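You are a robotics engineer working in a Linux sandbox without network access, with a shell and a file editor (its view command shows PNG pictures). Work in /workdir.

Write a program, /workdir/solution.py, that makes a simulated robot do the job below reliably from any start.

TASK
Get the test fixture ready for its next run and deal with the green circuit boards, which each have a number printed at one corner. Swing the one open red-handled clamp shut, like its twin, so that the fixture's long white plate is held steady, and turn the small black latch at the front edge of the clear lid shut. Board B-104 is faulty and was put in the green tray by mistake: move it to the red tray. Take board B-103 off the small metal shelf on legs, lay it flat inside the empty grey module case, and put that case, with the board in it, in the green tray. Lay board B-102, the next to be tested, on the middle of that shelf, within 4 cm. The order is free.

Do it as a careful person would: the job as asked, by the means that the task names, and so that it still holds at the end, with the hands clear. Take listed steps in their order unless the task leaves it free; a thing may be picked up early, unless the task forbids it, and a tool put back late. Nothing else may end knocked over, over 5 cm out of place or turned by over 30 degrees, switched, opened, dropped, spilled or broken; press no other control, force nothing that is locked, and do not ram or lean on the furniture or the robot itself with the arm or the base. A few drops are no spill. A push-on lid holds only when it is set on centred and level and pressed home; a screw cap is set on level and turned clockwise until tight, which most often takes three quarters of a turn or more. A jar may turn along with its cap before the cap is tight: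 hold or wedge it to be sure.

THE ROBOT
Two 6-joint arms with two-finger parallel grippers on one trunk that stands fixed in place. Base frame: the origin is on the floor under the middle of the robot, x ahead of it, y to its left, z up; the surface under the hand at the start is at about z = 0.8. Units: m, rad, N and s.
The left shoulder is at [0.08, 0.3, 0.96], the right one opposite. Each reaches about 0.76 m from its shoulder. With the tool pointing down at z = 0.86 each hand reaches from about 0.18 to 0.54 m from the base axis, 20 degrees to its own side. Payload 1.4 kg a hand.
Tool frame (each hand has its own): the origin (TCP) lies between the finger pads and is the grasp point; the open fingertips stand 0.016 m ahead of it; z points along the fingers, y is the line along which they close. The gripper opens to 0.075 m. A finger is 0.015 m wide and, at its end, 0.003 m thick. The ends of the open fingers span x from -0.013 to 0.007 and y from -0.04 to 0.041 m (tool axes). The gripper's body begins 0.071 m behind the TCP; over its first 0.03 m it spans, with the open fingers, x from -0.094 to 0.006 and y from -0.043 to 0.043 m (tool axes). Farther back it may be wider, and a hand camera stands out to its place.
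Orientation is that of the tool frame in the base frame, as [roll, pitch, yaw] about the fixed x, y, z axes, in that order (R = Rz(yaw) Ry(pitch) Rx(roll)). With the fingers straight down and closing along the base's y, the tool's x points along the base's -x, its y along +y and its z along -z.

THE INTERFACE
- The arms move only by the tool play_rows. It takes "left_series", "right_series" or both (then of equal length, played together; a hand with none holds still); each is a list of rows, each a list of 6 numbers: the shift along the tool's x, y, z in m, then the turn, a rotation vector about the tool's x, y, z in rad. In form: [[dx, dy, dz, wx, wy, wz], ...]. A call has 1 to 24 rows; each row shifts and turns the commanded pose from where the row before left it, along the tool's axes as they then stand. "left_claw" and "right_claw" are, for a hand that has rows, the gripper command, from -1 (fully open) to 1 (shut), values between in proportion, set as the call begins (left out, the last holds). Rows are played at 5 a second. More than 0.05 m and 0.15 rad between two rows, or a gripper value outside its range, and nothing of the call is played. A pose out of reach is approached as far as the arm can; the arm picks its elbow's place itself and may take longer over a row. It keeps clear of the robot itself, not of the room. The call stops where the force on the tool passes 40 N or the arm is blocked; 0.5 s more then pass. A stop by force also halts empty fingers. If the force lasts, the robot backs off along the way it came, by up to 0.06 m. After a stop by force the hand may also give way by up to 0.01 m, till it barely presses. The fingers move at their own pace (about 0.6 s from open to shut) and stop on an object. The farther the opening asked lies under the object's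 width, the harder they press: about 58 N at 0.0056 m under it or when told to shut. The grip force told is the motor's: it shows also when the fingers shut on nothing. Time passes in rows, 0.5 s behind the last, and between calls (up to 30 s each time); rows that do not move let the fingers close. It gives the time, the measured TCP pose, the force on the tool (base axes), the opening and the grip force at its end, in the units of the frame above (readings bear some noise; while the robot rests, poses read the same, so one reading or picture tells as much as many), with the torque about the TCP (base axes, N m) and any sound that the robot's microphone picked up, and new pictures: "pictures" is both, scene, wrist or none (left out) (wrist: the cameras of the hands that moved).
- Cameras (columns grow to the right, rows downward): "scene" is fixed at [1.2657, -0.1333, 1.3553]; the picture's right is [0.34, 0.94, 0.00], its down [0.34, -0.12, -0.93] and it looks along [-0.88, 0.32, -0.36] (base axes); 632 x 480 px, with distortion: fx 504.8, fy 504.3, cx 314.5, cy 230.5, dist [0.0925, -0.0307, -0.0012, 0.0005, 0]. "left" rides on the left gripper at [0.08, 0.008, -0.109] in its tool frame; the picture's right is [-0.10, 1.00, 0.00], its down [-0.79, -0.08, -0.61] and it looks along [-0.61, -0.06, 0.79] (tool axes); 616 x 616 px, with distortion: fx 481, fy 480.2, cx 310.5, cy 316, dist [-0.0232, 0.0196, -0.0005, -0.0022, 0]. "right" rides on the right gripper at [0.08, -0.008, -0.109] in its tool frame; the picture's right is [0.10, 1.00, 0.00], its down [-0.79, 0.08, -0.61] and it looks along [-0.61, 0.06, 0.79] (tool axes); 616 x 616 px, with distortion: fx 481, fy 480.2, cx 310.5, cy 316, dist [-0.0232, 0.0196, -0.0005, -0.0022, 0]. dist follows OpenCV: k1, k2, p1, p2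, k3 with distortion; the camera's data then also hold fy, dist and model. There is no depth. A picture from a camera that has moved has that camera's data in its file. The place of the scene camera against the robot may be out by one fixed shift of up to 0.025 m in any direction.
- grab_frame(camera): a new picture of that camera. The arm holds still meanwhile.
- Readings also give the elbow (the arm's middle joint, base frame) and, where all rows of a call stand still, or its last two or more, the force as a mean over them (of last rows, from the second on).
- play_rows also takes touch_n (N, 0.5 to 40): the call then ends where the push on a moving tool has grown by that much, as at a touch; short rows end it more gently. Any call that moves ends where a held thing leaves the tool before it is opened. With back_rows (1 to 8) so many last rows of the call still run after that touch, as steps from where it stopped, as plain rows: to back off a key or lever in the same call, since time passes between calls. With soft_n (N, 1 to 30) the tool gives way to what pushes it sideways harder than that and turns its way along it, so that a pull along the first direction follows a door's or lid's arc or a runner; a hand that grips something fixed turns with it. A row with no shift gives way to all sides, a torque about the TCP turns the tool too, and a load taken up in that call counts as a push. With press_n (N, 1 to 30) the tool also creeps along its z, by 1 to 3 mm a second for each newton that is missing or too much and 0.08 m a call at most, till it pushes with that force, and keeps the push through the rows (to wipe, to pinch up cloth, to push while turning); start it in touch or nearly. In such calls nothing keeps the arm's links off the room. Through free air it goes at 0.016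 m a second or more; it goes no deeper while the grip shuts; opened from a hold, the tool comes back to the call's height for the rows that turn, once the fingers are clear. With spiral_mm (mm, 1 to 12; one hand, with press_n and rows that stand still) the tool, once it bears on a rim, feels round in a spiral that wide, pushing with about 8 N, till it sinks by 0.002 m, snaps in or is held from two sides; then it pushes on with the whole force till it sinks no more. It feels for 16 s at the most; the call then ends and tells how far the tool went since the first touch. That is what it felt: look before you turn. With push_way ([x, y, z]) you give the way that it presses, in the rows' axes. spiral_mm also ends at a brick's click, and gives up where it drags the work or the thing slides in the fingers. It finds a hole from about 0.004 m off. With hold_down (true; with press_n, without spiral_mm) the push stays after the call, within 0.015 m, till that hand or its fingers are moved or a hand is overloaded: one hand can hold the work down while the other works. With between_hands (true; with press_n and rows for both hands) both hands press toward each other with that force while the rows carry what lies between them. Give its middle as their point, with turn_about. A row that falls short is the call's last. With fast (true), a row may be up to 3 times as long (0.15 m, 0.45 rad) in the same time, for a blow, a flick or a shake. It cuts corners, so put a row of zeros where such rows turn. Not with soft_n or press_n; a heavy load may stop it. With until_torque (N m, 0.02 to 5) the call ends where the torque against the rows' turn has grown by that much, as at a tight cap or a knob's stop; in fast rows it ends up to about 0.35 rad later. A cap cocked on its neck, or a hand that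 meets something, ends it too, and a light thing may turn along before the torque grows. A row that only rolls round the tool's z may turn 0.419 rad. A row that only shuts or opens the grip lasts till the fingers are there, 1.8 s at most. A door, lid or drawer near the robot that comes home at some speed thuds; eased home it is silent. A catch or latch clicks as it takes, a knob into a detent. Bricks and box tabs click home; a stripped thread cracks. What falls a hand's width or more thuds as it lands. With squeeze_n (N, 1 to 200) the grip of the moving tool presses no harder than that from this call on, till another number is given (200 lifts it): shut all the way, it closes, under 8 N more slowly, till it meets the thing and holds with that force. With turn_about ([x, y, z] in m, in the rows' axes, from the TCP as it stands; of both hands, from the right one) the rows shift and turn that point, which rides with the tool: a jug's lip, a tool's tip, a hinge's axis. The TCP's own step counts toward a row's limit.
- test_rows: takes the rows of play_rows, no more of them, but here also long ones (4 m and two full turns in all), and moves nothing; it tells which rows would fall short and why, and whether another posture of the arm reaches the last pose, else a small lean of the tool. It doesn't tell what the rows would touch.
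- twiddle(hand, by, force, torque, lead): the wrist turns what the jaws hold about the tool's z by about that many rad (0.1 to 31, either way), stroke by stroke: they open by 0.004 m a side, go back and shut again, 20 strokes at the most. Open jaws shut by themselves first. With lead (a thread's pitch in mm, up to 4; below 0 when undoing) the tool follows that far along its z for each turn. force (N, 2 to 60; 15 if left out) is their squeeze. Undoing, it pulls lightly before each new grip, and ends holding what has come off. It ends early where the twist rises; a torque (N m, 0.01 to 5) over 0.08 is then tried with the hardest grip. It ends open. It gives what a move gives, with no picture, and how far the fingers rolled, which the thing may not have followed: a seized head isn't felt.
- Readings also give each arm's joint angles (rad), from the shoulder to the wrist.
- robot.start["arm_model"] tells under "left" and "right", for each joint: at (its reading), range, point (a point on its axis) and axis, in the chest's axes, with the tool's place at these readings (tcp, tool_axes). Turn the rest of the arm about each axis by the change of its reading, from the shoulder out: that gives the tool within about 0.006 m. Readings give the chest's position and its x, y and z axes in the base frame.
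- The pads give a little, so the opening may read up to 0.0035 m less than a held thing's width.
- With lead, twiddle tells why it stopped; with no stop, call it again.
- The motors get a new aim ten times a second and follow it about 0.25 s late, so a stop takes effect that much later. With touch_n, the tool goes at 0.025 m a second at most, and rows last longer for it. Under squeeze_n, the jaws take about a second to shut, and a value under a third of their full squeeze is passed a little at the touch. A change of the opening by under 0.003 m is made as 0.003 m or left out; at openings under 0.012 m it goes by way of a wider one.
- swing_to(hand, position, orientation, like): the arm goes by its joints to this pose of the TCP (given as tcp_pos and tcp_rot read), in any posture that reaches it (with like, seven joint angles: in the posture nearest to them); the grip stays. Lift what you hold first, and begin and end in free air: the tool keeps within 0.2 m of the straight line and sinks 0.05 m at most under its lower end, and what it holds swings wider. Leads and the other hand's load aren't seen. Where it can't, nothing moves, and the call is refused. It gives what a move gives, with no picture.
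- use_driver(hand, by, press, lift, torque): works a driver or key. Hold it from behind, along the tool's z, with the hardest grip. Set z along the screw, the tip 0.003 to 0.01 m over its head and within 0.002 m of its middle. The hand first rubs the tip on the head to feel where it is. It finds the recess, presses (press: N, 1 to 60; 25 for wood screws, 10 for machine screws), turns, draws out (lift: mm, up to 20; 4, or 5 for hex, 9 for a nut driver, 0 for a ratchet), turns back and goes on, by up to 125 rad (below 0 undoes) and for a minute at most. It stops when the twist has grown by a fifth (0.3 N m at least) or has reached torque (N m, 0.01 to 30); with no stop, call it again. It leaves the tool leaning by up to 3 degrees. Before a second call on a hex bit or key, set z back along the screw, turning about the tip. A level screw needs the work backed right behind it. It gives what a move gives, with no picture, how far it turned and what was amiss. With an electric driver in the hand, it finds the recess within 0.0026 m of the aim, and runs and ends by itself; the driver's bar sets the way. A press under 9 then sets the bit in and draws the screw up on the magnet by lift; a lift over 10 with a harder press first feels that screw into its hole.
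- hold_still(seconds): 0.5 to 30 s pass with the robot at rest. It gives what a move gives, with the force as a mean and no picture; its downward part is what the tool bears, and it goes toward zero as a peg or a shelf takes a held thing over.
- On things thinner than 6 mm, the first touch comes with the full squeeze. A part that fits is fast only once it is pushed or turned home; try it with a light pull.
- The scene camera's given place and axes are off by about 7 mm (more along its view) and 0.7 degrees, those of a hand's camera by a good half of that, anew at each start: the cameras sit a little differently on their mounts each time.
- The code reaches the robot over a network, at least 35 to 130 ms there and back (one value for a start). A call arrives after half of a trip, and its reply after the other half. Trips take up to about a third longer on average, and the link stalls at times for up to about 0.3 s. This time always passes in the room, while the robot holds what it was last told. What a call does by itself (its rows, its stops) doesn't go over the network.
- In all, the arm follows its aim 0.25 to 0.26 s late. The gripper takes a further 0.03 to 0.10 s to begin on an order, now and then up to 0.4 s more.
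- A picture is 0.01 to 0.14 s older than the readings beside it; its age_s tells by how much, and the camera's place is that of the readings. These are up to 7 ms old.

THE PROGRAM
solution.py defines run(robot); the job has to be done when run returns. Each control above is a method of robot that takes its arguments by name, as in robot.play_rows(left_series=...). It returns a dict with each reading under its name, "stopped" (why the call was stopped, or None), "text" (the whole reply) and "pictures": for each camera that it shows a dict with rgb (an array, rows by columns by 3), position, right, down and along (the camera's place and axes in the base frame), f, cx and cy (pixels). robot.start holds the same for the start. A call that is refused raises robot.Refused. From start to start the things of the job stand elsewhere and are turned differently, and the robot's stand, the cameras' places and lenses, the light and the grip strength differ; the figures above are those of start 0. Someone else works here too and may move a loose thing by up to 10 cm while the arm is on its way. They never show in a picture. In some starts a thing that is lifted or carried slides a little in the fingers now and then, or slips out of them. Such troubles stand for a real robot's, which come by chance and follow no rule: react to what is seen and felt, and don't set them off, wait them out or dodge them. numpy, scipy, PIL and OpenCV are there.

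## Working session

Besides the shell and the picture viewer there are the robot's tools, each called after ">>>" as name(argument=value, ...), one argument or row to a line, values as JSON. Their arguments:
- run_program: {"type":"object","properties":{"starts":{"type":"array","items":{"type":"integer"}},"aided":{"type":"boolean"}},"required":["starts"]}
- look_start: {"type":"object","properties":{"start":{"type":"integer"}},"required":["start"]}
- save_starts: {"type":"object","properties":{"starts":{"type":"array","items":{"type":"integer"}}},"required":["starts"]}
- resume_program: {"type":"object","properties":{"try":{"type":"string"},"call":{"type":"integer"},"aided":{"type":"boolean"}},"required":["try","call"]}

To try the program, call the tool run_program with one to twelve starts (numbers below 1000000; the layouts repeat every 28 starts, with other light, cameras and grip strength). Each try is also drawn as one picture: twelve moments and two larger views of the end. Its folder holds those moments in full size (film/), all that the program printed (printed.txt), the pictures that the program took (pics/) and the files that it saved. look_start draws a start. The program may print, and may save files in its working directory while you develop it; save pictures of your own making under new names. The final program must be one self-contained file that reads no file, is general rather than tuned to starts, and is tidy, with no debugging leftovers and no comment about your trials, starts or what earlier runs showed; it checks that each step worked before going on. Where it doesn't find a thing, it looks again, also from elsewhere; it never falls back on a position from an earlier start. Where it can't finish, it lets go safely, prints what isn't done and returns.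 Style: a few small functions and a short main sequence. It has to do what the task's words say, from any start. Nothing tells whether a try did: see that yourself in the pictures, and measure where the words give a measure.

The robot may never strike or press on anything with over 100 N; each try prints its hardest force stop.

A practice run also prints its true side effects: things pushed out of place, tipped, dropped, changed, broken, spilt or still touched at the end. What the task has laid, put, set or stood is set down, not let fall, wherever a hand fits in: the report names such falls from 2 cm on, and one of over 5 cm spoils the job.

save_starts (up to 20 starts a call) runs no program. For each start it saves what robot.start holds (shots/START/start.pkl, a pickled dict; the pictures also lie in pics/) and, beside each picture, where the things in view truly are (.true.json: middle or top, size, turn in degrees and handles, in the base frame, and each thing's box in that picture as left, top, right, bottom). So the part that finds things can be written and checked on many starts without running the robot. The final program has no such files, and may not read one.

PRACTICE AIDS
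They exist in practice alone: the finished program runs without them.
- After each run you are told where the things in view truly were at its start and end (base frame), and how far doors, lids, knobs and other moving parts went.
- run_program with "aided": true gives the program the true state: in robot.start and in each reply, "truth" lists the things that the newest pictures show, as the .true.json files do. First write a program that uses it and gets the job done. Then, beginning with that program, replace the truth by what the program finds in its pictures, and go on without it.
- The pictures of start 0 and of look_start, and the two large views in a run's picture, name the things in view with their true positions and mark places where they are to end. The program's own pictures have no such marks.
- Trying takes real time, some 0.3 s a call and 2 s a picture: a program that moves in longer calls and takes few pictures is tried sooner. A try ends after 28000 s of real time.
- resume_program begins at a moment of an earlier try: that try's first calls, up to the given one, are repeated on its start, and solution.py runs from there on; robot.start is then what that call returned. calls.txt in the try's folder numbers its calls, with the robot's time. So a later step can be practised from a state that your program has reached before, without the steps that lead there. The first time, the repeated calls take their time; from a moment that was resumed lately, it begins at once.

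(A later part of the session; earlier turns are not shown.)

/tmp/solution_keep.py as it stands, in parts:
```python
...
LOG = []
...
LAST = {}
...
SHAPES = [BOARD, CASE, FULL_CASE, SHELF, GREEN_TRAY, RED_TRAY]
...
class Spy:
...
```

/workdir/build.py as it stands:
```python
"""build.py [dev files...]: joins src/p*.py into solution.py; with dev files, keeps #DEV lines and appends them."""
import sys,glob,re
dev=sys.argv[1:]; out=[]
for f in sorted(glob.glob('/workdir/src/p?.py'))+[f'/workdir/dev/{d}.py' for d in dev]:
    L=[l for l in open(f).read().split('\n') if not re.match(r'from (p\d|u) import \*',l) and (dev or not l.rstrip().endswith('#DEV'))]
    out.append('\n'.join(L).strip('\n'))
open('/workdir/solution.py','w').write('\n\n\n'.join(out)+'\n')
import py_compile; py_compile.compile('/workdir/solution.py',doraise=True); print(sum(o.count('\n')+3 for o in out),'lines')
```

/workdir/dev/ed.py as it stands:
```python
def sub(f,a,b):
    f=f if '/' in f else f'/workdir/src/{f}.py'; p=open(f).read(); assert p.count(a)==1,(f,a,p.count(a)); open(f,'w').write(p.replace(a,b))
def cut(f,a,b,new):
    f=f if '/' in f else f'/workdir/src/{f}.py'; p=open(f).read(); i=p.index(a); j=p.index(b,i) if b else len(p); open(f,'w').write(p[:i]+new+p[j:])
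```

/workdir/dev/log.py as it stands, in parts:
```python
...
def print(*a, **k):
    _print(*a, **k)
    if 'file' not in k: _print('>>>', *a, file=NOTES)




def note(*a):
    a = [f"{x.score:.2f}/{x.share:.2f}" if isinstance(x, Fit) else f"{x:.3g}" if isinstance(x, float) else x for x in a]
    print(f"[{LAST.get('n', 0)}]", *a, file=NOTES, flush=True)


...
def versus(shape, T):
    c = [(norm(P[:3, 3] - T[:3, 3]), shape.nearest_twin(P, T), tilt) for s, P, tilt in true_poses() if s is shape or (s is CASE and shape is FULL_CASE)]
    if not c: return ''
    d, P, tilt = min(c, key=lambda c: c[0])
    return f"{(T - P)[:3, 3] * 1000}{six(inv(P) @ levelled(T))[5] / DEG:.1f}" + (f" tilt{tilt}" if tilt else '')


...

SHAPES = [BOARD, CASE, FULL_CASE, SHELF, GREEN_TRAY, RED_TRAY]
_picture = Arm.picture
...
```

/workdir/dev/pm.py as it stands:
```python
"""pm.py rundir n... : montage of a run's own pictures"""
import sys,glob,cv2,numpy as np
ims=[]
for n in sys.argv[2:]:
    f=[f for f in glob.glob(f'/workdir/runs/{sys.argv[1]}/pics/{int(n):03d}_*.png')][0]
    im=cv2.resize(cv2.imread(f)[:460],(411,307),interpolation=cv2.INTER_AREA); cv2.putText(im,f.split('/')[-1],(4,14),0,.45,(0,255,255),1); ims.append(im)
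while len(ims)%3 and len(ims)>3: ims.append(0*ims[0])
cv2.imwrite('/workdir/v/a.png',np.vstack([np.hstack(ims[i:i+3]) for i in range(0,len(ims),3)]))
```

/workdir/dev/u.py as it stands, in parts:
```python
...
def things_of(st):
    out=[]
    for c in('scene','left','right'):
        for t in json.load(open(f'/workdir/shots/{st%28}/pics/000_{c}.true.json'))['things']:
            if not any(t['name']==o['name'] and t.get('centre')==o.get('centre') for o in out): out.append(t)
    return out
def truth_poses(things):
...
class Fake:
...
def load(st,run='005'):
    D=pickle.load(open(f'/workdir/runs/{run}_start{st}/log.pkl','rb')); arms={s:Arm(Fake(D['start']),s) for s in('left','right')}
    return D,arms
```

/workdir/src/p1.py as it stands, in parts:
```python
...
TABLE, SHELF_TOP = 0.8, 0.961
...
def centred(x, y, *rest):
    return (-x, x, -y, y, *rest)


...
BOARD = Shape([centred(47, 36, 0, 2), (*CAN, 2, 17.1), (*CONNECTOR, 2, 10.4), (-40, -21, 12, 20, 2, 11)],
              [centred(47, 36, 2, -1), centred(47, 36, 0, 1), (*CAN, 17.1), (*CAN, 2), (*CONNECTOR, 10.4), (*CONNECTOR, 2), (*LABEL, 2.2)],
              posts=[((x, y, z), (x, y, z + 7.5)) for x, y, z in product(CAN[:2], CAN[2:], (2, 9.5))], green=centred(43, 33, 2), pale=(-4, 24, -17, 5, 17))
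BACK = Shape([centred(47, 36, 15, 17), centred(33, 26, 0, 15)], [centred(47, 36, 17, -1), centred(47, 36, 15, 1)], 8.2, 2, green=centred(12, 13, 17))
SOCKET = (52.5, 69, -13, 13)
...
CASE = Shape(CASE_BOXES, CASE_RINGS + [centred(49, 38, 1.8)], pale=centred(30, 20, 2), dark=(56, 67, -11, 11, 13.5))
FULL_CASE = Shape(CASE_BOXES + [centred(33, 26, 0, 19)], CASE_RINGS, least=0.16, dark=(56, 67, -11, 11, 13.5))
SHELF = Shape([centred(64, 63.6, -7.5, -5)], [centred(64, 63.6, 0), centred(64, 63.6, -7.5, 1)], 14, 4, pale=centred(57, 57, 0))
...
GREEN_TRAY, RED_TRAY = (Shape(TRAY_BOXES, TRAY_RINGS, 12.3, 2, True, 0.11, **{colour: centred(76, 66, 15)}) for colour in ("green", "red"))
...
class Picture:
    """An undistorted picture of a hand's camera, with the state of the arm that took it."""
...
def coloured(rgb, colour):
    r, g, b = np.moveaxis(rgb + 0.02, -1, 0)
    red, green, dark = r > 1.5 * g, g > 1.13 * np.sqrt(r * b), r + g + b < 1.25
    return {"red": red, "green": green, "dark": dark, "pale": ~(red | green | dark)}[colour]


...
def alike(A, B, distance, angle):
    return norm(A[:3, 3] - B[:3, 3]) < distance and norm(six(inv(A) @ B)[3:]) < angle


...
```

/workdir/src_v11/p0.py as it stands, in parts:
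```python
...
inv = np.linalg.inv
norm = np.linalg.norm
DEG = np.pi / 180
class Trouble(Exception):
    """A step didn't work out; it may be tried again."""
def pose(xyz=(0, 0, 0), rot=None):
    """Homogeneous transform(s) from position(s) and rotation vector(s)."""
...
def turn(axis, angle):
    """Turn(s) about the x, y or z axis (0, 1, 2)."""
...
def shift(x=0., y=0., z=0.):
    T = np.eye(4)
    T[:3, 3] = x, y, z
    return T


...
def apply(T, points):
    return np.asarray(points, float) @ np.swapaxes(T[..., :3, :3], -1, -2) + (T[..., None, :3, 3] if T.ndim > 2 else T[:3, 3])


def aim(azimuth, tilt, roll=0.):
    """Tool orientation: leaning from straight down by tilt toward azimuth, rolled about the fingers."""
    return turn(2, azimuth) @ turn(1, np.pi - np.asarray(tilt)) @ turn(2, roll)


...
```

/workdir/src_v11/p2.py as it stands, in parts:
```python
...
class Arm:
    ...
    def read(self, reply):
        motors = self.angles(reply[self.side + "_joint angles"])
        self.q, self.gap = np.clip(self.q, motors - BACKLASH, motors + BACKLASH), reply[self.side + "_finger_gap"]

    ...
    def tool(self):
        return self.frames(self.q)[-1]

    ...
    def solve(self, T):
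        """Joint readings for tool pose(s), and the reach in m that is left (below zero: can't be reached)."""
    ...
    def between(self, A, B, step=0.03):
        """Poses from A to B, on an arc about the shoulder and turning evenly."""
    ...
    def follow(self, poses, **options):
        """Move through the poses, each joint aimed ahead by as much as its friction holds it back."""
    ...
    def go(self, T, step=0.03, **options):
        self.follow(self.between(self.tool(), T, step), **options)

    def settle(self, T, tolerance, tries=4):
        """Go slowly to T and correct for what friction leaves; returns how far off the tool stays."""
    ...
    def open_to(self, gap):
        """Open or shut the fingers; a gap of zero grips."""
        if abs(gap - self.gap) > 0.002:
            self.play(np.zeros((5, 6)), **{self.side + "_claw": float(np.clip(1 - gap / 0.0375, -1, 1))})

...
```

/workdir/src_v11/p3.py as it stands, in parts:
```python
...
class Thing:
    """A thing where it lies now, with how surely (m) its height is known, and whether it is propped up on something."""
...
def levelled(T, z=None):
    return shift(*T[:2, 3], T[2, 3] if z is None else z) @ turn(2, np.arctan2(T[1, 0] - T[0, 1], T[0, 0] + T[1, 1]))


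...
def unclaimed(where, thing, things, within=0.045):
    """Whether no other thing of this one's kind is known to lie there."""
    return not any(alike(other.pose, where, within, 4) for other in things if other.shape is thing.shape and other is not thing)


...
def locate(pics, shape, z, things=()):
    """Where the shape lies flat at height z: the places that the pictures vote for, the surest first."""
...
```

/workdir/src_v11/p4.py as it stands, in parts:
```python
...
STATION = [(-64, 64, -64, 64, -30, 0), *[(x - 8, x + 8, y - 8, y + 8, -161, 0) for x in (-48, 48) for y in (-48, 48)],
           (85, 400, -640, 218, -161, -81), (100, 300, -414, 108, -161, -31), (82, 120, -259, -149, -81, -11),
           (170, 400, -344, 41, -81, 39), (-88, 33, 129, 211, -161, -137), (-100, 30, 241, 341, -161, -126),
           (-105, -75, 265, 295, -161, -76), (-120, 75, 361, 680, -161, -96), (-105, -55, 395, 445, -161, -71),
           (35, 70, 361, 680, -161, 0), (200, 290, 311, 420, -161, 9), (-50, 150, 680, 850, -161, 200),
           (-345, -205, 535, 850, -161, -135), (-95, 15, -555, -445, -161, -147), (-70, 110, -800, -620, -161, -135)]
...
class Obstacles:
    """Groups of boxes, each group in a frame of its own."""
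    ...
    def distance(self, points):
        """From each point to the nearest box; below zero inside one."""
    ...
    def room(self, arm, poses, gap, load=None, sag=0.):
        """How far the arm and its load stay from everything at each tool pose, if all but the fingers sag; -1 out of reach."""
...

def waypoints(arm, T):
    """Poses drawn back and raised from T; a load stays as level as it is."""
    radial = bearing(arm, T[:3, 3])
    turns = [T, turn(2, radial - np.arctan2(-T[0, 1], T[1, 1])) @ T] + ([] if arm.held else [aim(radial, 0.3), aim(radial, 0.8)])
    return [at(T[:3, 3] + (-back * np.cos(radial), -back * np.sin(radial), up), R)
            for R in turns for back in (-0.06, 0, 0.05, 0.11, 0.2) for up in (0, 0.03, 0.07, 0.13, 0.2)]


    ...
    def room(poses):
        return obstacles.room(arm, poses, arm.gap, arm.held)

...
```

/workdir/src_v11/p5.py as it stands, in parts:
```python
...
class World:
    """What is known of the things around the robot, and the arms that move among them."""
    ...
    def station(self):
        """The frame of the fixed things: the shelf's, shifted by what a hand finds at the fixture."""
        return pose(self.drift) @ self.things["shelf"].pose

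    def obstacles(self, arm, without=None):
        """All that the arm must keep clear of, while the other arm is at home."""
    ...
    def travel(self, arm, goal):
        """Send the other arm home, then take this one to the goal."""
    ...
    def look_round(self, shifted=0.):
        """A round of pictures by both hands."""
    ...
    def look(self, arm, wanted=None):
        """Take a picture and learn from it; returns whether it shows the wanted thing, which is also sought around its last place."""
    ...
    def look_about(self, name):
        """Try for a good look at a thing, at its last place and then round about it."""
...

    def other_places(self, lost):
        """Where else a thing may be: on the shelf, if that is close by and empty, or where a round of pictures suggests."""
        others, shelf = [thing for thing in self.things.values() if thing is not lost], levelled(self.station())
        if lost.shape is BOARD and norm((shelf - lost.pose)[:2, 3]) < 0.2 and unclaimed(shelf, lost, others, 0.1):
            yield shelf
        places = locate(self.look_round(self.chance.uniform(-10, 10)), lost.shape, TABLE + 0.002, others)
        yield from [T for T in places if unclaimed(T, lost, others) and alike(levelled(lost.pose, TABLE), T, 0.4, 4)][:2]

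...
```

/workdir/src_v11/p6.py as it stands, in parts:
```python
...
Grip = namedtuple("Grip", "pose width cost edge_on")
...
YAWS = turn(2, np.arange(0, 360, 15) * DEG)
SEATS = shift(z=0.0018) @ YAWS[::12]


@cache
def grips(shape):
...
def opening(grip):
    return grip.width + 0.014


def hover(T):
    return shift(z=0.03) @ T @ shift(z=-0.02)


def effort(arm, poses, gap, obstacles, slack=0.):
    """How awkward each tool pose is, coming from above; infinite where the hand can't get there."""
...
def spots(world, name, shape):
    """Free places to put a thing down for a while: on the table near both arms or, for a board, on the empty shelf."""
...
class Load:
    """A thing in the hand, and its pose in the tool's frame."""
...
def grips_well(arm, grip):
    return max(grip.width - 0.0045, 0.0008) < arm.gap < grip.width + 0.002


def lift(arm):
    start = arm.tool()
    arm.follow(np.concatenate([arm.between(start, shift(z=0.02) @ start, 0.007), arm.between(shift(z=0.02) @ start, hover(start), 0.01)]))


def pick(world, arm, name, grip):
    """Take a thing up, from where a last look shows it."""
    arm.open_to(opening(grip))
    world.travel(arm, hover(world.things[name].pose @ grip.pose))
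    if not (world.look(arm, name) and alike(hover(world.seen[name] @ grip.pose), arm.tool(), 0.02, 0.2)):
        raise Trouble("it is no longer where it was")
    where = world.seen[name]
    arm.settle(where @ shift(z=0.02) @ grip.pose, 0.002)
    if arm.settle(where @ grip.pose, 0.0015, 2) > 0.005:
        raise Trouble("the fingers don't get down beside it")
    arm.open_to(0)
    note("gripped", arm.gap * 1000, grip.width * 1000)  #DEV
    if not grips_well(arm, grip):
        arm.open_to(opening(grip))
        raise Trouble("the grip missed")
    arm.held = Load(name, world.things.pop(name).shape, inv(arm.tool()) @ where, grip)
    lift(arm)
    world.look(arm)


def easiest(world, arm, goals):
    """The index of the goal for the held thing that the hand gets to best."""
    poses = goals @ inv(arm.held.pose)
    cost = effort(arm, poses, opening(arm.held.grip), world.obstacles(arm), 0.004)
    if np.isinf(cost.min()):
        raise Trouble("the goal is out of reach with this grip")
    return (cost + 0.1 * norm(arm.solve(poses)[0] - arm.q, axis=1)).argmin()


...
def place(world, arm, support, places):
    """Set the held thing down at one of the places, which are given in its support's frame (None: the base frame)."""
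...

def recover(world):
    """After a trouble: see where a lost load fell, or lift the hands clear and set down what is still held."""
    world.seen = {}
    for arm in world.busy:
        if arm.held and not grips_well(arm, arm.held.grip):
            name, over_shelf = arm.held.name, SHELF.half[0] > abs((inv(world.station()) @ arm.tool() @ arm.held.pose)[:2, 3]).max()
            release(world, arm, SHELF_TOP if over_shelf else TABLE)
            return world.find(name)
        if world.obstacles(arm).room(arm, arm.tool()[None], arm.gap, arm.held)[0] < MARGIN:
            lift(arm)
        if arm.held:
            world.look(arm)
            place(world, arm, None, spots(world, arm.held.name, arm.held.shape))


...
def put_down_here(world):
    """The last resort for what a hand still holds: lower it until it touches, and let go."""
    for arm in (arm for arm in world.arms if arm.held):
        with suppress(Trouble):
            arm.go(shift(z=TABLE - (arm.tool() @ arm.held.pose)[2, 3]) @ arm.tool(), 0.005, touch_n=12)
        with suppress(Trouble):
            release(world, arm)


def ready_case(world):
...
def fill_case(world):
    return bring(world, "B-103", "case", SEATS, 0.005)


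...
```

View /workdir/v/a.png

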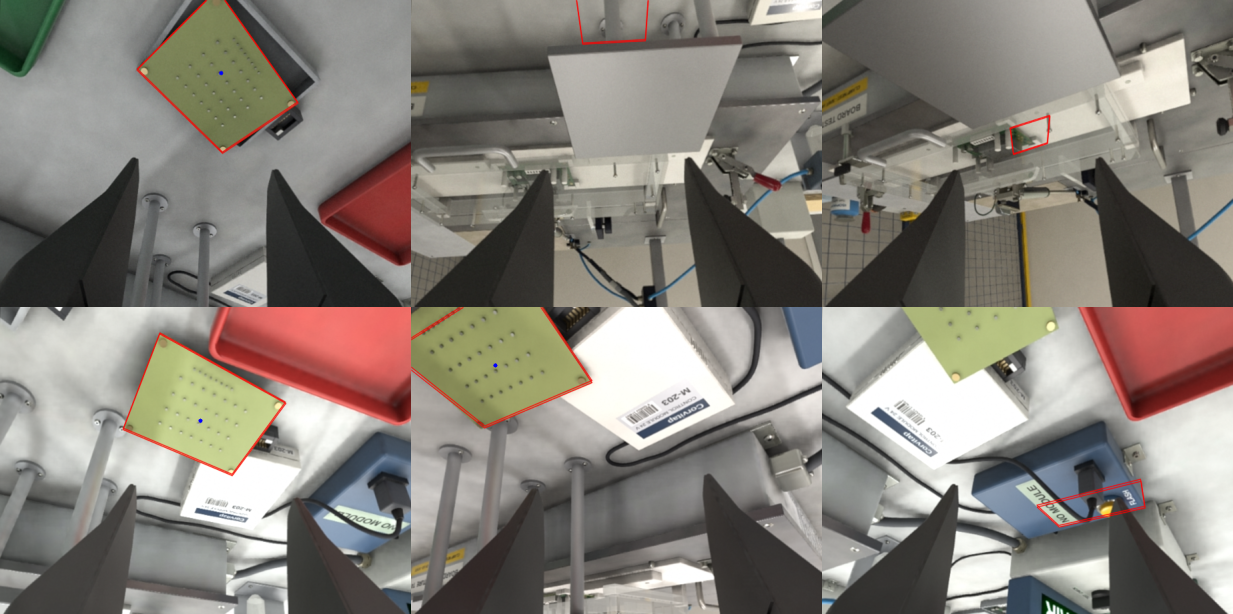

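```bash
cd /workdir && cat > dev/e10.py <<'E'
from ed import sub, cut
sub('p1','green=centred(12, 13, 17))','olive=centred(40, 29, 17))')
sub('p1','''    return {"red": red, "green": green, "dark": dark, "pale": ~(red | green | dark)}[colour]''',
'''    return {"red": red, "green": green, "dark": dark, "pale": ~(red | green | dark), "olive": (r > 1.15 * b) & (abs(r - g) < 0.2 * g)}[colour]''')

sub('p4','''def waypoints(arm, T):
    """Poses drawn back and raised from T; a load stays as level as it is."""''','''def sideways(T):
    """1 or -1 where one finger is above the other, by which of them that is; else 0."""
    return np.rint(T[..., 2, 1])


def waypoints(arm, T):
    """Poses drawn back and raised from T; a load stays as level as it is, unless it is being rolled over."""''')
sub('p4','([] if arm.held else [aim','([] if arm.held and not sideways(T) else [aim')

cut('p5','    def other_places(self, lost):',None,'''    def alternatives(self, lost):
        """How else a thing may lie: on the shelf, if that is close by and empty, other side up, or where a round of pictures suggests."""
        others, shelf = [thing for thing in self.things.values() if thing is not lost], levelled(self.station())
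        flipped = {BOARD: [BACK], BACK: [BOARD]}.get(lost.shape, [])
        if lost.shape is BOARD and norm((shelf - lost.pose)[:2, 3]) < 0.2 and unclaimed(shelf, lost, others, 0.1):
            yield Thing(BOARD, shelf, 0.003)
        yield from (Thing(shape, levelled(lost.pose, TABLE), 0.003) for shape in flipped)
        pics = self.look_round(self.chance.uniform(-10, 10))
        for shape in lost.shape, *flipped:
            found = [Thing(shape, T, 0.003) for T in locate(pics, shape, TABLE + 0.002, others) if norm((T - lost.pose)[:2, 3]) < 0.4]
            yield from [thing for thing in found if unclaimed(thing.pose, thing, others)][:2]

    def find(self, name):
        """Get a look at a thing, unless the last picture shows it."""
        lost = self.things[name]
        if name in self.seen or self.look_about(name):
            return
        for thing in self.alternatives(lost):
            self.things[name] = thing
            if self.look_about(name):
                return
        self.things[name] = lost
        raise Trouble(f"{name} was not found")
''')

sub('p6','''SEATS = shift(z=0.0018) @ YAWS[::12]
''','''SEATS = shift(z=0.0018) @ YAWS[::12]
PINCHES = [Grip(flip @ shift(x / 1000, y / 1000, 0.001) @ aim(azimuth * DEG, 90 * DEG, roll * DEG) @ shift(z=-0.005), 0.002, 0, True)
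           for x, y, azimuth in ((47, 27, 180), (47, -27, 180), (38, 36, 270), (-38, 36, 270)) for flip in YAWS[::12] for roll in (-90, 90)]
''')
sub('p6','''    return grip.width + 0.014
''','''    return grip.width + (0.022 if sideways(grip.pose) else 0.014)


def clear_of(T):
    """The pose from which the fingers slide straight to T."""
    return T @ shift(z=-0.02) if sideways(T) else shift(z=0.02) @ T
''')
cut('p6','def lift(arm):','def easiest(','''def lift(arm):
    start = arm.tool()
    arm.follow(np.concatenate([arm.between(start, clear_of(start), 0.007), arm.between(clear_of(start), hover(start), 0.01)]))


def close_on(world, arm, name, grip):
    """Shut the fingers on a thing, where a last look shows it; returns that pose."""
    arm.open_to(opening(grip))
    world.travel(arm, hover(world.things[name].pose @ grip.pose))
    if not (world.look(arm, name) and alike(hover(world.seen[name] @ grip.pose), arm.tool(), 0.02, 0.2)):
        raise Trouble("it is no longer where it was")
    where = world.seen[name]
    arm.settle(where @ clear_of(grip.pose), 0.002)
    if arm.settle(where @ grip.pose, 0.0015, 2) > 0.005:
        raise Trouble("the fingers don't get down beside it")
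    arm.open_to(0)
    note("gripped", arm.gap * 1000, grip.width * 1000)  #DEV
    return where


def pick(world, arm, name, grip):
    where = close_on(world, arm, name, grip)
    if not grips_well(arm, grip):
        arm.open_to(opening(grip))
        raise Trouble("the grip missed")
    arm.held = Load(name, world.things.pop(name).shape, inv(arm.tool()) @ where, grip)
    lift(arm)
    world.look(arm)


''')
sub('p6','''def recover(world):''','''def put_aside(world, arm):
    """Set the held thing down on a free spot; a pinched board goes down far edge first."""
    places, grip = spots(world, arm.held.name, arm.held.shape), arm.held.grip.pose
    if sideways(grip):
        tipped = grip @ turn(0, 28 * DEG * sideways(grip)) @ inv(grip)
        places = places[places[:, 2, 3] == TABLE] @ shift(z=-apply(tipped, BOARD.ends[:, 0])[:, 2].min()) @ tipped
    place(world, arm, None, places)


def turn_over(world, name):
    """Slip a finger under the rim of a board that lies face down, pinch and lift it, and lay it down face up."""
    def under_rim(grip, slope):
        level = shift(z=BACK.height) @ turn(0, np.pi) @ grip.pose
        return grip._replace(pose=level @ turn(0, slope * sideways(level)) @ shift(y=0.011 * sideways(level)))

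    def cost(arm, grip, slope):
        T = world.things[name].pose @ under_rim(grip, slope).pose
        return effort(arm, np.array([T, shift(z=0.06) @ T]), opening(grip), world.obstacles(arm), 0.001).mean() + 2 * slope

    options = list(product(world.arms, PINCHES, np.radians((25, 32, 40, 48))))
    costs = np.array([cost(*option) + world.chance.uniform(0, 0.5) for option in options])
    if np.isinf(costs.min()):
        raise Trouble("it lies face down where no finger gets under it")
    arm, grip, slope = options[costs.argmin()]
    note("PINCH", arm.side, grip.pose[:3, 3] * 1000, slope / DEG, costs.min(), np.isfinite(costs).sum())  #DEV
    close_on(world, arm, name, under_rim(grip, slope))
    del world.things[name]
    arm.held = Load(name, BOARD, inv(grip.pose), grip)
    arm.go(shift(z=0.09) @ arm.tool(), 0.007)
    note("pinched", arm.gap * 1000)  #DEV
    if not grips_well(arm, grip):
        raise Trouble("the grip missed")
    put_aside(world, arm)


def recover(world):''')
sub('p6','''            lift(arm)
        if arm.held:
            world.look(arm)
            place(world, arm, None, spots(world, arm.held.name, arm.held.shape))
''','''            with suppress(Trouble):
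                lift(arm)
        if arm.held:
            world.look(arm)
            put_aside(world, arm)
''')
sub('p6','''            world.find(name)
            goals =''','''            world.find(name)
            if world.things[name].shape is BACK:
                turn_over(world, name)
                continue
            goals =''')
sub('/workdir/dev/log.py','SHAPES = [BOARD, CASE, FULL_CASE, SHELF, GREEN_TRAY, RED_TRAY]','SHAPES = [BOARD, CASE, FULL_CASE, SHELF, GREEN_TRAY, RED_TRAY, BACK]')
sub('/workdir/dev/log.py',"if s is shape or (s is CASE and shape is FULL_CASE)]","if s is shape or (s is CASE and shape is FULL_CASE) or (s is BOARD and shape is BACK)]")
E
./py dev/e10.py && ./py dev/t121.py | awk 'NF>5' ; grep -E "look#(33|34) " runs/053_start25/notes.txt runs/053_start3/notes.txt
cat > dev/t123.py <<'E'
from u import *
from p5 import *
SH=[BOARD, CASE, FULL_CASE, SHELF, GREEN_TRAY, RED_TRAY]
from multiprocessing import Pool
def job(a):
    st,run=a; cv2.setNumThreads(1)
    D,arms=load(st,run); out=[]; things=None; pics=[]; t=None
    for i,l in enumerate(D['log']):
        if 'things' in l: things={k:Thing(SH[s],T) for k,(s,T) in l['things'].items()}
        tr=l.get('truth') or []; tr=tr['things'] if isinstance(tr,dict) else tr
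        t=([t for t in tr if t['name']=='circuit board' and t.get('tilt',0)>60] or [t])[0]
        if not t or 'things' in l or 'errors' not in l: continue
        arm=arms[l['side']]; arm.errors,arm.mount,arm.q,arm.gap=l['errors'],l['mount'],l['q'],l['gap']
        d=dict(l['data']); d['rgb']=cv2.imdecode(d['rgb'],1); pics.append(Picture(d,arm))
        if len(pics)==20:
            P=locate(pics,BACK,TABLE+.002,[v for k,v in things.items() if k!='B-103']); out.append(f"{st} {t['centre']} {[p[:3,3] for p in P]} {np.array(locate.dbg)}"); pics=[]
            if len(out)>2: break
    return '\n'.join(out)
with Pool(3) as p:
    for r in p.map(job,[(25,'053'),(27,'053'),(3,'053')]): print(r)
E
./py dev/t123.py
```

```text
25 #31 uv[  818. -1797.] 1.1s 
25 #34 uv[332. 110.] 0.7s 0.84/0.45 off [ 5.69  4.14 -1.94] tilt 0.1 vs 0
25 #37 uv[ 283. -299.] 1.3s 
25 #38 uv[ 637. -909.] 1.2s 
25 #39 uv[ 767. -664.] 1.4s 
25 #40 uv[ 383. -336.] 1.2s 
25 #41 uv[ 2585. -2725.] 1.2s 
25 #42 uv[ 664. -814.] 0.8s 
27 #28 uv[ -769. -1804.] 1.4s 
27 #31 uv[ -7. 236.] 1.3s 
27 #33 uv[ 59. 162.] 2.2s 
27 #36 uv[-191. -712.] 1.5s 0.37/0.24 off [207.1  129.2   -4.08] tilt 0.1 vs 5
27 #37 uv[ -20. -148.] 1.4s 
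27 #39 uv[ -44. -481.] 0.8s 
27 #40 uv[ -635. -1085.] 0.8s 0.45/0.21 off [206.29 131.41  -5.29] tilt 0.0 vs 5
3 #31 uv[ 364. -270.] 0.9s 
3 #32 uv[297. 146.] 0.6s 0.84/0.48 off [-8.34 -0.5  -0.57] tilt 10.8 vs 13
3 #33 uv[300. 170.] 0.6s 0.86/0.48 off [-8.03 -1.45 -1.08] tilt 11.1 vs 13
3 #34 uv[235. 234.] 0.6s 0.82/0.44 off [-8.04 -1.08  0.44] tilt 10.9 vs 13
3 #35 uv[127.  88.] 0.5s 0.68/0.33 off [  3.02  -3.11 -10.15] tilt 3.6 vs 13
3 #36 uv[476. 178.] 0.6s 0.83/0.45 off [-8.03 -1.7  -0.39] tilt 10.7 vs 13
3 #40 uv[448.  52.] 0.6s 0.78/0.37 off [-6.61  0.07  0.39] tilt 10.7 vs 13
3 #41 uv[ 647. -220.] 1.5s 
3 #42 uv[ 743. -222.] 1.4s 
3 #43 uv[ 441. -129.] 1.3s 
runs/053_start25/notes.txt:[85] look#33 r B-103 | 
runs/053_start25/notes.txt:[87] look#34 r B-103 | 
runs/053_start3/notes.txt:[85] look#33 r B-103 | 
runs/053_start3/notes.txt:[87] look#34 r B-103 | 
25 [0.396, -0.048, 0.811] [array([ 0.4 , -0.05,  0.8 ]), array([ 0.72, -0.27,  0.8 ])] [1.6  0.16]
25 [0.396, -0.048, 0.811] [array([ 0.4 , -0.04,  0.8 ]), array([ 0.72, -0.39,  0.8 ]), array([ 0.73, -0.29,  0.8 ])] [1.91 0.08 0.06]
25 [0.396, -0.048, 0.811] [array([ 0.4 , -0.05,  0.8 ]), array([ 0.74, -0.39,  0.8 ]), array([ 0.71, -0.29,  0.8 ])] [1.99 0.15 0.1 ]
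27 [0.372, 0.07, 0.814] [array([0.36, 0.07, 0.8 ]), array([0.39, 0.14, 0.8 ])] [0.68 0.02]
27 [0.372, 0.07, 0.814] [array([0.36, 0.07, 0.8 ]), array([ 0.7 , -0.08,  0.8 ]), array([ 0.7 , -0.18,  0.8 ])] [0.54 0.12 0.13]
27 [0.372, 0.07, 0.814] [array([0.36, 0.07, 0.8 ]), array([0.32, 0.01, 0.8 ])] [0.65 0.03]
3 [0.498, -0.069, 0.813] [array([ 0.49, -0.06,  0.8 ]), array([ 0.72, -0.51,  0.8 ]), array([1.15, 0.48, 0.8 ])] [0.33 0.03 0.02]
3 [0.498, -0.069, 0.813] [array([ 0.48, -0.07,  0.8 ]), array([ 0.71, -0.58,  0.8 ]), array([ 0.72, -0.49,  0.8 ]), array([1.15, 0.58, 0.8 ]), array([1.14, 0.5 , 0.8 ])] [0.29 0.12 0.09 0.04 0.02]
3 [0.498, -0.069, 0.813] [array([ 0.47, -0.07,  0.8 ]), array([ 0.73, -0.5 ,  0.8 ]), array([1.1 , 0.63, 0.8 ])] [0.37 0.13 0.02]
```

```bash
cd /workdir && sed -i 's/8.2, 2, olive/8.2, 2, least=0.28, olive/' src/p1.py && cat > dev/res6.py <<'E'
import pickle
CASES = {'053_start25': 31, '053_start27': 28, '053_start3': 31}
def restored(robot):
    here = np.array(robot.hold_still(seconds=0.5)['right_joint angles'])
    for RUN, IDX in CASES.items():
        D = pickle.load(open(f'/workdir/runs/{RUN}/log.pkl', 'rb')); L = D['log'][:IDX + 1]
        if norm(np.subtract(L[-1]['data']['position'], robot.start['pictures'][L[-1]['side']]['position'])) < .002 if L[-1]['side'] in robot.start['pictures'] else False: break
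    else: raise SystemExit('no such case')
    class F: start = D['start']
    world = World(F); spy = Spy(robot)
    for arm in world.arms:
        l = [k for k in L if k['side'] == arm.side and 'errors' in k][-1]
        arm.robot, arm.errors, arm.mount = spy, l['errors'], l['mount']
    world.things = {n: Thing(SHAPES[s], T) for n, (s, T) in [k for k in L if 'things' in k][-1]['things'].items()}
    r = spy.hold_still(seconds=0.5)
    for arm in world.arms: arm.read(r)
    world.busy = [a for a in world.arms if a.side == L[-1]['side']]
    return world, D
def run(robot):
    world, D = restored(robot); world.chance = np.random.default_rng(SEED)
    try: print(fill_case(world))
    except KeyboardInterrupt: print('GAVE UP')
    finally: pickle.dump(dict(log=LOG, trace=TRACE, start=D['start']), open('log.pkl', 'wb'))
_find = World.find
def find(world, name):
    if LAST.get("n", 0) > 260: raise KeyboardInterrupt
    _find(world, name)
World.find = find
SEED = 0
E
python3 build.py log res6; python3 - <<'E'
import pickle
for r,i in {'053_start25': 31, '053_start27': 28, '053_start3': 31}.items():
    L=pickle.load(open(f'/workdir/runs/{r}/log.pkl','rb'))['log']; print(r,L[i]['call'],L[i]['side'],L[i].get('wanted'),L[i].get('held'),list(L[i]['things']))
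E
```

```text
1589 lines
053_start25 81 right B-103 None ['shelf', 'green tray', 'red tray', 'case', 'B-104', 'B-102', 'B-103']
053_start27 73 left B-103 None ['shelf', 'green tray', 'red tray', 'case', 'B-104', 'B-102', 'B-103']
053_start3 81 right B-103 None ['shelf', 'green tray', 'red tray', 'case', 'B-104', 'B-102', 'B-103']
```

>>> resume_program(
  try="053_start3",
  call=81,
  aided=true,
)

```text
start 3: the program ran to its end; ended at 379 s after 101 calls; force stops 0; side effects: board was dropped, not set down; picture: runs/070_start3/film.png
truly, at the start (base frame, m): console-side clamp lever middle [0.78, -0.009, 0.932], turned to 58.0 degrees (shut 0.0, open 58.0); lid latch middle [0.677, -0.466, 0.936], turned to 90.0 degrees (shut 0.0, open 90.0); circuit board middle [0.4, -0.43, 0.813], turned 90.0 degrees; circuit board middle [0.621, -0.197, 0.97], turned 179.0 degrees; grey module case middle [0.425, -0.211, 0.807], turned -28.0 degrees; green tray top [0.4, -0.43, 0.803], turned 90.0 degrees; circuit board middle [0.265, -0.228, 0.809], turned -57.0 degrees; pick-off shelf top [0.59, -0.174, 0.961], turned 90.0 degrees; reset button middle [0.505, 0.325, 0.867], slid to -0.0 (shut 0.0, open 0.004); start button middle [0.505, 0.365, 0.867], slid to -0.0 (shut 0.0, open 0.004); emergency stop button middle [0.51, 0.235, 0.886], slid to 0.0 (shut 0.0, open 0.008); module cover middle [0.32, 0.4, 0.818], turned 90.0 degrees; pass tray middle [0.4, -0.43, 0.811], turned 90.0 degrees; electronics module middle [0.312, 0.4, 0.81], turned 90.0 degrees; tester mode dial middle [0.575, 0.3, 0.869], turned to 0.0 degrees (shut 0.0, open 60.0); flash button middle [0.502, 0.148, 0.835], slid to -0.0 (shut 0.0, open 0.004)
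truly, at the end (base frame, m): console-side clamp lever middle [0.78, -0.009, 0.932], turned to 58.0 degrees (shut 0.0, open 58.0); lid latch middle [0.677, -0.466, 0.936], turned to 90.0 degrees (shut 0.0, open 90.0); circuit board middle [0.4, -0.43, 0.813], turned 90.0 degrees; circuit board middle [0.499, -0.067, 0.813], turned -97.0 degrees; grey module case middle [0.425, -0.211, 0.807], turned -28.0 degrees; green tray top [0.4, -0.43, 0.803], turned 90.0 degrees; circuit board middle [0.265, -0.228, 0.809], turned -57.0 degrees; pick-off shelf top [0.59, -0.174, 0.961], turned 90.0 degrees; reject tray middle [0.369, -0.005, 0.811], turned -91.0 degrees; module cover middle [0.571, -0.013, 0.818], turned 92.0 degrees; electronics module middle [0.562, -0.013, 0.81], turned 92.0 degrees; programming plug middle [0.5, 0.095, 0.847], turned 90.0 degrees; module cover middle [0.32, 0.4, 0.818], turned 90.0 degrees; programming lead middle [0.622, 0.023, 0.813]; electronics module middle [0.312, 0.4, 0.81], turned 90.0 degrees; flash button middle [0.502, 0.148, 0.835], slid to -0.0 (shut 0.0, open 0.004)
truly, parts that move: console-side clamp lever turns from 0 (shut) to 58 (open) degrees: 58 at the start, 58 to 58 on the way, 58 at the end; lid latch turns from 0 (shut) to 90 (open) degrees: 90 at the start, 90 to 90 on the way, 90 at the end; reset button slides from 0 (shut) to 4 (open) mm: -0 at the start, -0 to -0 on the way, -0 at the end; start button slides from 0 (shut) to 4 (open) mm: -0 at the start, -0 to -0 on the way, -0 at the end; emergency stop button slides from 0 (shut) to 8 (open) mm: 0 at the start, 0 to 0 on the way, 0 at the end; tester mode dial turns from 0 (shut) to 60 (open) degrees: 0 at the start, 0 to 0 on the way, 0 at the end;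 flash button slides from 0 (shut) to 4 (open) mm: -0 at the start, -0 to -0 on the way, -0 at the end; press lever turns from 0 (shut) to 100 (open) degrees: -0 at the start, -0 to -0 on the way, -0 at the end
B-103: the grip missed
B-103: it lies face down where no finger gets under it
B-103: it lies face down where no finger gets under it
B-103: it lies face down where no finger gets under it
B-103: it lies face down where no finger gets under it
B-103: it lies face down where no finger gets under it
B-103: it lies face down where no finger gets under it
B-103: it lies face down where no finger gets under it
B-103: it lies face down where no finger gets under it
B-103: it lies face down where no finger gets under it
B-103: it lies face down where no finger gets under it
B-103: it lies face down where no finger gets under it
B-103: it lies face down where no finger gets under it
B-103: it lies face down where no finger gets under it
False
```

```bash
cd /workdir && head -50 runs/070_start3/notes.txt | cut -c1-230; ls runs/070_start3/pics | grep png | head -20 | tr '\n' ' '
```

```text
[3] look#0 r case | case 0.51/0.68[-4.9  2.2  0.1]1.4
[5] look#1 r B-103 | 
[7] look#2 r B-103 | 
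[9] look#3 r B-103 | 
[13] look#4 l B-103 | 
[17] look#5 r B-103 | case 0.56/0.31[-5.1 -0.7  0.2]-0.6
[20] look#6 r B-103 | 
[22] look#7 r B-103 | 
[24] look#8 r B-103 | 
[26] look#9 r B-103 | 
[28] look#10 r B-103 | 
[30] look#11 r B-103 | 
[32] look#12 r B-103 | shelf 0.49/0.33[-8.4 15.7  0.9]-0.9
[34] MOVED B-103 [-27.7 -15.8   5.3]
[34] look#13 r B-103 | B-103 0.86/0.50[-3.7 -0.8  1.3]-1.0 tilt167
[34] PINCH left [-52.  27.   1.] 48 2.65 1
[39] look#14 l B-103 | B-103 0.73/0.33[-5.  -1.1  1. ]-0.6 tilt167
[40] settle [-0.2 -0.4 -0.3] [-0.   0.3 -0.1]
[41] settle [ 1.8 -0.1  1.9] [-0.  0.  0.]
[42] settle [ 3.7 -1.   0.6] [ 0.2 -0.6  0.5]
[43] gripped 13.9 2
[44] pinched 12
>>> B-103: the grip missed
[47] look#15 l B-103 | shelf 0.69/0.36[-12.6  16.    1.7]1.9 | case 0.53/0.42[-5.   1.6  0.4]-0.4
[49] look#16 l B-103 | case 0.54/0.50[-5.1  0.9  0. ]-0.3
[51] look#17 l B-103 | case 0.52/0.37[-5.   1.3 -0.2]-0.2
[53] look#18 l B-103 | case 0.56/0.43[-4.7  0.8  0.3]-0.2
[55] look#19 l B-103 | 
[59] look#20 r B-103 | case 0.52/0.37[-7.7  0.1 -0.5]-0.3
[62] look#21 r B-103 | 
[64] look#22 r B-103 | 
[66] look#23 r B-103 | 
[68] look#24 r B-103 | 
[70] look#25 r B-103 | 
[72] look#26 r B-103 | shelf 0.49/0.47[-11.3  14.    0.3]0.6
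[74] look#27 r B-103 | 
[76] MOVED B-103 [-7.3  2.5  3.8]
[76] look#28 r B-103 | B-103 0.83/0.50[-5.6  1.4 -0.2]0.0 tilt166
>>> B-103: it lies face down where no finger gets under it
[78] look#29 r B-103 | B-103 0.85/0.48[-6.2  1.6 -0.6]0.1 tilt166
>>> B-103: it lies face down where no finger gets under it
[80] look#30 r B-103 | B-103 0.86/0.50[-5.6  0.8  0. ]-0.0 tilt166
>>> B-103: it lies face down where no finger gets under it
[82] look#31 r B-103 | B-103 0.85/0.50[-5.3  1.4  0. ]0.0 tilt166
>>> B-103: it lies face down where no finger gets under it
[84] look#32 r B-103 | B-103 0.87/0.50[-4.7  0.7  0.3]-0.1 tilt166
>>> B-103: it lies face down where no finger gets under it
[86] look#33 r B-103 | B-103 0.84/0.50[-5.3  0.3 -0.1]0.0 tilt166
>>> B-103: it lies face down where no finger gets under it
[88] look#34 r B-103 | B-103 0.85/0.50[-4.8  0.9  0.1]-0.0 tilt166
100_right.png 104_right.png 107_right.png 109_right.png 111_right.png 116_left.png 121_right.png 125_right.png 127_right.png 129_right.png 132_right.png 134_right.png 136_right.png 138_right.png 141_right.png 147_left.png 156_left.png 158_left.png 160_left.png 163_left.png 
```

```bash
cd /workdir && python3 dev/pm.py 070_start3 141 147 156; cp v/a.png v/b.png; ls runs/070_start3/film; awk '$1>=116 && $1<=130' runs/070_start3/calls.txt | tr '\n' ';'; ./py - <<'E'
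E
python3 - <<'E'
import pickle,numpy as np
np.set_printoptions(precision=3,suppress=True,linewidth=200)
D=pickle.load(open('/workdir/runs/070_start3/log.pkl','rb'))
for t in D['trace']:
    if 39<=t['n']<=46: print(t['n'],t['q'],t['text'])
E
```

```text
00_0s.png
01_19s.png
02_38s.png
03_63s.png
04_112s.png
05_143s.png
06_162s.png
07_197s.png
08_237s.png
09_281s.png
10_333s.png
11_379s.png
116 252.7 s grab_frame;117 255.3 s play_rows;118 260.4 s play_rows;119 265.9 s play_rows;120 267.5 s play_rows;121 267.6 s grab_frame;122 270.3 s play_rows;123 272.1 s play_rows;124 273.3 s play_rows;125 275.1 s play_rows;126 278.7 s play_rows;127 280.5 s play_rows;128 282.9 s play_rows;129 283.0 s grab_frame;130 287.7 s play_rows;40 [-0.438  0.894  1.243  0.59   0.623 -0.346] ["left joints allow a turn about the tool's z of: [2.443, -1.745]"]
41 [-0.459  0.939  1.215  0.553  0.614 -0.372] ["left joints allow a turn about the tool's z of: [2.443, -1.571]"]
42 [-0.459  0.939  1.223  0.531  0.614 -0.372] ["left joints allow a turn about the tool's z of: [2.443, -1.571]"]
44 [-0.469  0.866  1.018  0.812  0.609 -0.379] ["left joints allow a turn about the tool's z of: [2.443, -1.571]"]
46 [-0.451  0.833  0.899  0.977  0.607 -0.351] ["left joints allow a turn about the tool's z of: [2.443, -1.745]"]
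```

View /workdir/v/b.png

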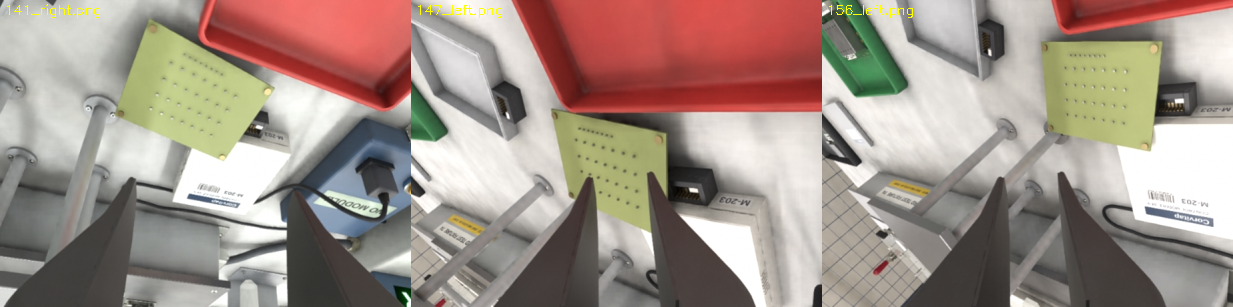

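```bash
cd /workdir && cat > dev/t124.py <<'E'
from u import *
from p6 import *
from multiprocessing import Pool
START=pickle.load(open('/workdir/runs/005_start4/log.pkl','rb'))['start']
S={'case':CASE,'green tray':GREEN_TRAY,'red tray':RED_TRAY,'shelf':SHELF,'B-102':BOARD}
def pinches(rows,slopes):
    out=[]
    for x,y,az in rows:
        for flip,roll,slope in product(YAWS[::12],(-90,90),slopes):
            level=shift(z=BACK.height)@turn(0,np.pi)@flip@shift(x/1e3,y/1e3,.001)@aim(az*DEG,90*DEG,roll*DEG)@shift(z=-.005)
            out.append(level@turn(0,slope*DEG*sideways(level))@shift(y=.011*sideways(level)))
    return np.array(out)
PERP=[(47,31,180),(47,-31,180),(42,36,270),(-42,36,270)]; DIAG=[(46,35,225),(46,-35,135)]
SETS=dict(perp=pinches(PERP,(25,32,40,48)),diag=pinches(DIAG,(25,32,40,48)),both40=pinches(PERP+DIAG,(32,40)),steep=pinches(PERP+DIAG,(56,)))
EDGE=np.array([shift(x,0,.011)@aim(f,t)@shift(z=-.016) for x in(-.025,0,.025) for f in(0,np.pi) for t in np.arange(-20,41,10)*DEG])
def job(st):
    cv2.setNumThreads(1); P=truth_poses(things_of(st)); rng=np.random.default_rng(st)
    if not all(k in P for k in S): return []
    w=World(Fake(START)); w.things={k:Thing(s,P[k]) for k,s in S.items()}; res=[]
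    taken=Obstacles([(t.pose,t.shape.boxes) for k,t in w.things.items() if k!='shelf']+[(w.station(),np.divide(STATION,1000))])
    g=np.array([(x,y,.005) for x in np.linspace(-.047,.047,20) for y in np.linspace(-.036,.036,16)])
    for _ in range(3000):
        T=shift(*(P['shelf'][:2,3]+(-.13,0)+rng.normal(0,(.06,.1))),TABLE)@turn(2,rng.uniform(0,7))
        if taken.distance(apply(T,g)).min()<.001: continue
        w.things['B']=Thing(BACK,T)
        r=[sum(np.isfinite(effort(a,T@G,.024,w.obstacles(a),.001)+effort(a,shift(z=.06)@T@G,.024,w.obstacles(a),.001)).sum() for a in w.arms) for G in SETS.values()]
        r.append(sum(np.isfinite(effort(a,T@EDGE,.075,w.obstacles(a),.001)).sum() for a in w.arms))
        res.append(r)
        if len(res)==12: break
    return res
with Pool(4) as p: R=np.array(sum(p.map(job,range(28)),[]))
print(len(R),list(SETS),(R>0).mean(0),np.median(R,0),'perp|diag',(R[:,:2].sum(1)>0).mean(),'any',(R.sum(1)>0).mean())
E
time ./py dev/t124.py
```

```text
228 ['perp', 'diag', 'both40', 'steep'] [0.97 0.91 0.96 0.   0.82] [12.  6. 11.  0.  7.] perp|diag 0.9692982456140351 any 0.9692982456140351
real	0m9.215s
user	0m17.085s
sys	0m0.166s
```

```bash
cd /workdir && cat > dev/t125.py <<'E'
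from u import *
from p6 import *
SH=[BOARD, CASE, FULL_CASE, SHELF, GREEN_TRAY, RED_TRAY, BACK]
D,arms=load(3,'070'); w=World(Fake(D['start']))
for arm in w.arms:
    l=[k for k in D['log'] if k['side']==arm.side and 'errors' in k][-1]; arm.errors,arm.mount=l['errors'],l['mount']
w.things={n:Thing(SH[s],T) for n,(s,T) in D['log'][-1]['things'].items()}
B=w.things['B-103'].pose; print(B, w.station()[:3,3], w.things['red tray'].pose[:3,3])
for x,y,az in [(47,31,180),(47,-31,180),(42,36,270),(-42,36,270),(46,35,225),(46,-35,135)]:
    for flip in YAWS[::12]:
        best=[]
        for roll,slope,arm in product((-90,90),(16,25,32,40,48),w.arms):
            level=shift(z=BACK.height)@turn(0,np.pi)@flip@shift(x/1e3,y/1e3,.001)@aim(az*DEG,90*DEG,roll*DEG)@shift(z=-.005)
            T=B@level@turn(0,slope*DEG*sideways(level))@shift(y=.011*sideways(level))
            P=np.array([T,hover(T),shift(z=.06)@T,shift(z=.06)@hover(T)])
            reach=arm.solve(P)[1].min(); room=w.obstacles(arm).room(arm,P,.024)
            best.append((min(reach,room.min()),arm.side,roll,slope,reach*1000,room*1000))
        b=max(best,key=lambda b:b[0]); print((B@level)[:3,3]*1000,(B@level)[:3,2],*b[1:])
E
./py dev/t125.py
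```

```text
[[ 0.12 -0.97 -0.22  0.49]
 [ 0.99  0.12 -0.   -0.07]
 [ 0.03 -0.21  0.98  0.8 ]
 [ 0.    0.    0.    1.  ]] [ 0.58 -0.17  0.96] [ 0.37 -0.    0.8 ]
[526.8  -18.15 827.61] [-0.12 -0.99 -0.03] left 90 25 23.659297053416516 [-9.08  0.44 17.39 43.43]
[ 454.37 -113.77  811.18] [0.12 0.99 0.03] right -90 25 41.71665160433336 [-22.11 -15.55 -22.   -23.38]
[466.7  -10.55 814.41] [-0.12 -0.99 -0.03] left 90 48 60.43790814297812 [-3.6  16.46 35.7  64.46]
[ 514.47 -121.36  824.38] [0.12 0.99 0.03] right -90 16 24.640685422113087 [-39.42 -24.45 -39.6  -33.86]
[535.31 -29.3  829.43] [-0.97  0.12 -0.21] left -90 16 -240.91640261355963 [-1000. -1000. -1000. -1000.]
[ 445.86 -102.62  809.36] [ 0.97 -0.12  0.21] left -90 40 72.45143092014732 [-1.8  17.24 24.08 18.21]
[ 525.35 -112.66  826.82] [-0.97  0.12 -0.21] left -90 16 -271.5107899362228 [-1000. -1000. -1000. -1000.]
[455.82 -19.25 811.97] [ 0.97 -0.12  0.21] left -90 48 89.68432983077149 [-1.01 19.37 40.47 48.81]
[533.82 -21.52 829.14] [-0.77 -0.62 -0.17] left -90 16 -121.39289228039796 [-1000. -1000. -1000. -1000.]
[ 447.35 -110.4   809.65] [0.77 0.62 0.17] right -90 40 51.51767948422022 [-2.48 28.18 38.21 57.72]
[459.11 -12.07 812.73] [ 0.6  -0.79  0.13] left -90 48 28.618713640843453 [-1.94 19.81 38.98 79.77]
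[ 522.06 -119.84  826.06] [-0.6   0.79 -0.13] left -90 16 -326.75681300047796 [-1000. -1000. -1000. -1000.]
```

```bash
cd /workdir && cat > dev/e11.py <<'E'
from ed import sub, cut
sub('p6','((47, 27, 180), (47, -27, 180), (38, 36, 270), (-38, 36, 270))','((47, 31, 180), (47, -31, 180), (42, 36, 270), (-42, 36, 270))')
cut('p6','    def cost(arm, grip, slope):','def recover(','''    def cost(arm, grip, slope, slack):
        T = world.things[name].pose @ under_rim(grip, slope).pose
        return effort(arm, np.array([T, shift(z=0.06) @ T]), opening(grip), world.obstacles(arm), slack).mean() + 2 * slope + 600 * slack

    options = list(product(world.arms, PINCHES, np.radians((25, 32, 40, 48)), (0, 0.004)))
    costs = np.array([cost(*option) + world.chance.uniform(0, 0.5) for option in options])
    if np.isinf(costs.min()):
        raise Trouble("it lies face down where no finger gets under it")
    arm, grip, slope, _ = options[costs.argmin()]
    note("PINCH", arm.side, grip.pose[:3, 3] * 1000, slope / DEG, _, costs.min(), np.isfinite(costs).sum())  #DEV
    close_on(world, arm, name, under_rim(grip, slope))
    del world.things[name]
    arm.held = Load(name, BOARD, inv(grip.pose), grip)
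    arm.go(shift(z=0.09) @ arm.tool(), 0.007)
    note("pinched", arm.gap * 1000)  #DEV
    arm.held.grip = grip._replace(width=arm.gap)
    if not grips_well(arm, arm.held.grip):
        raise Trouble("the grip missed")
    put_aside(world, arm)


''')
E
./py dev/e11.py && python3 build.py log res6
```

```text
1590 lines
```

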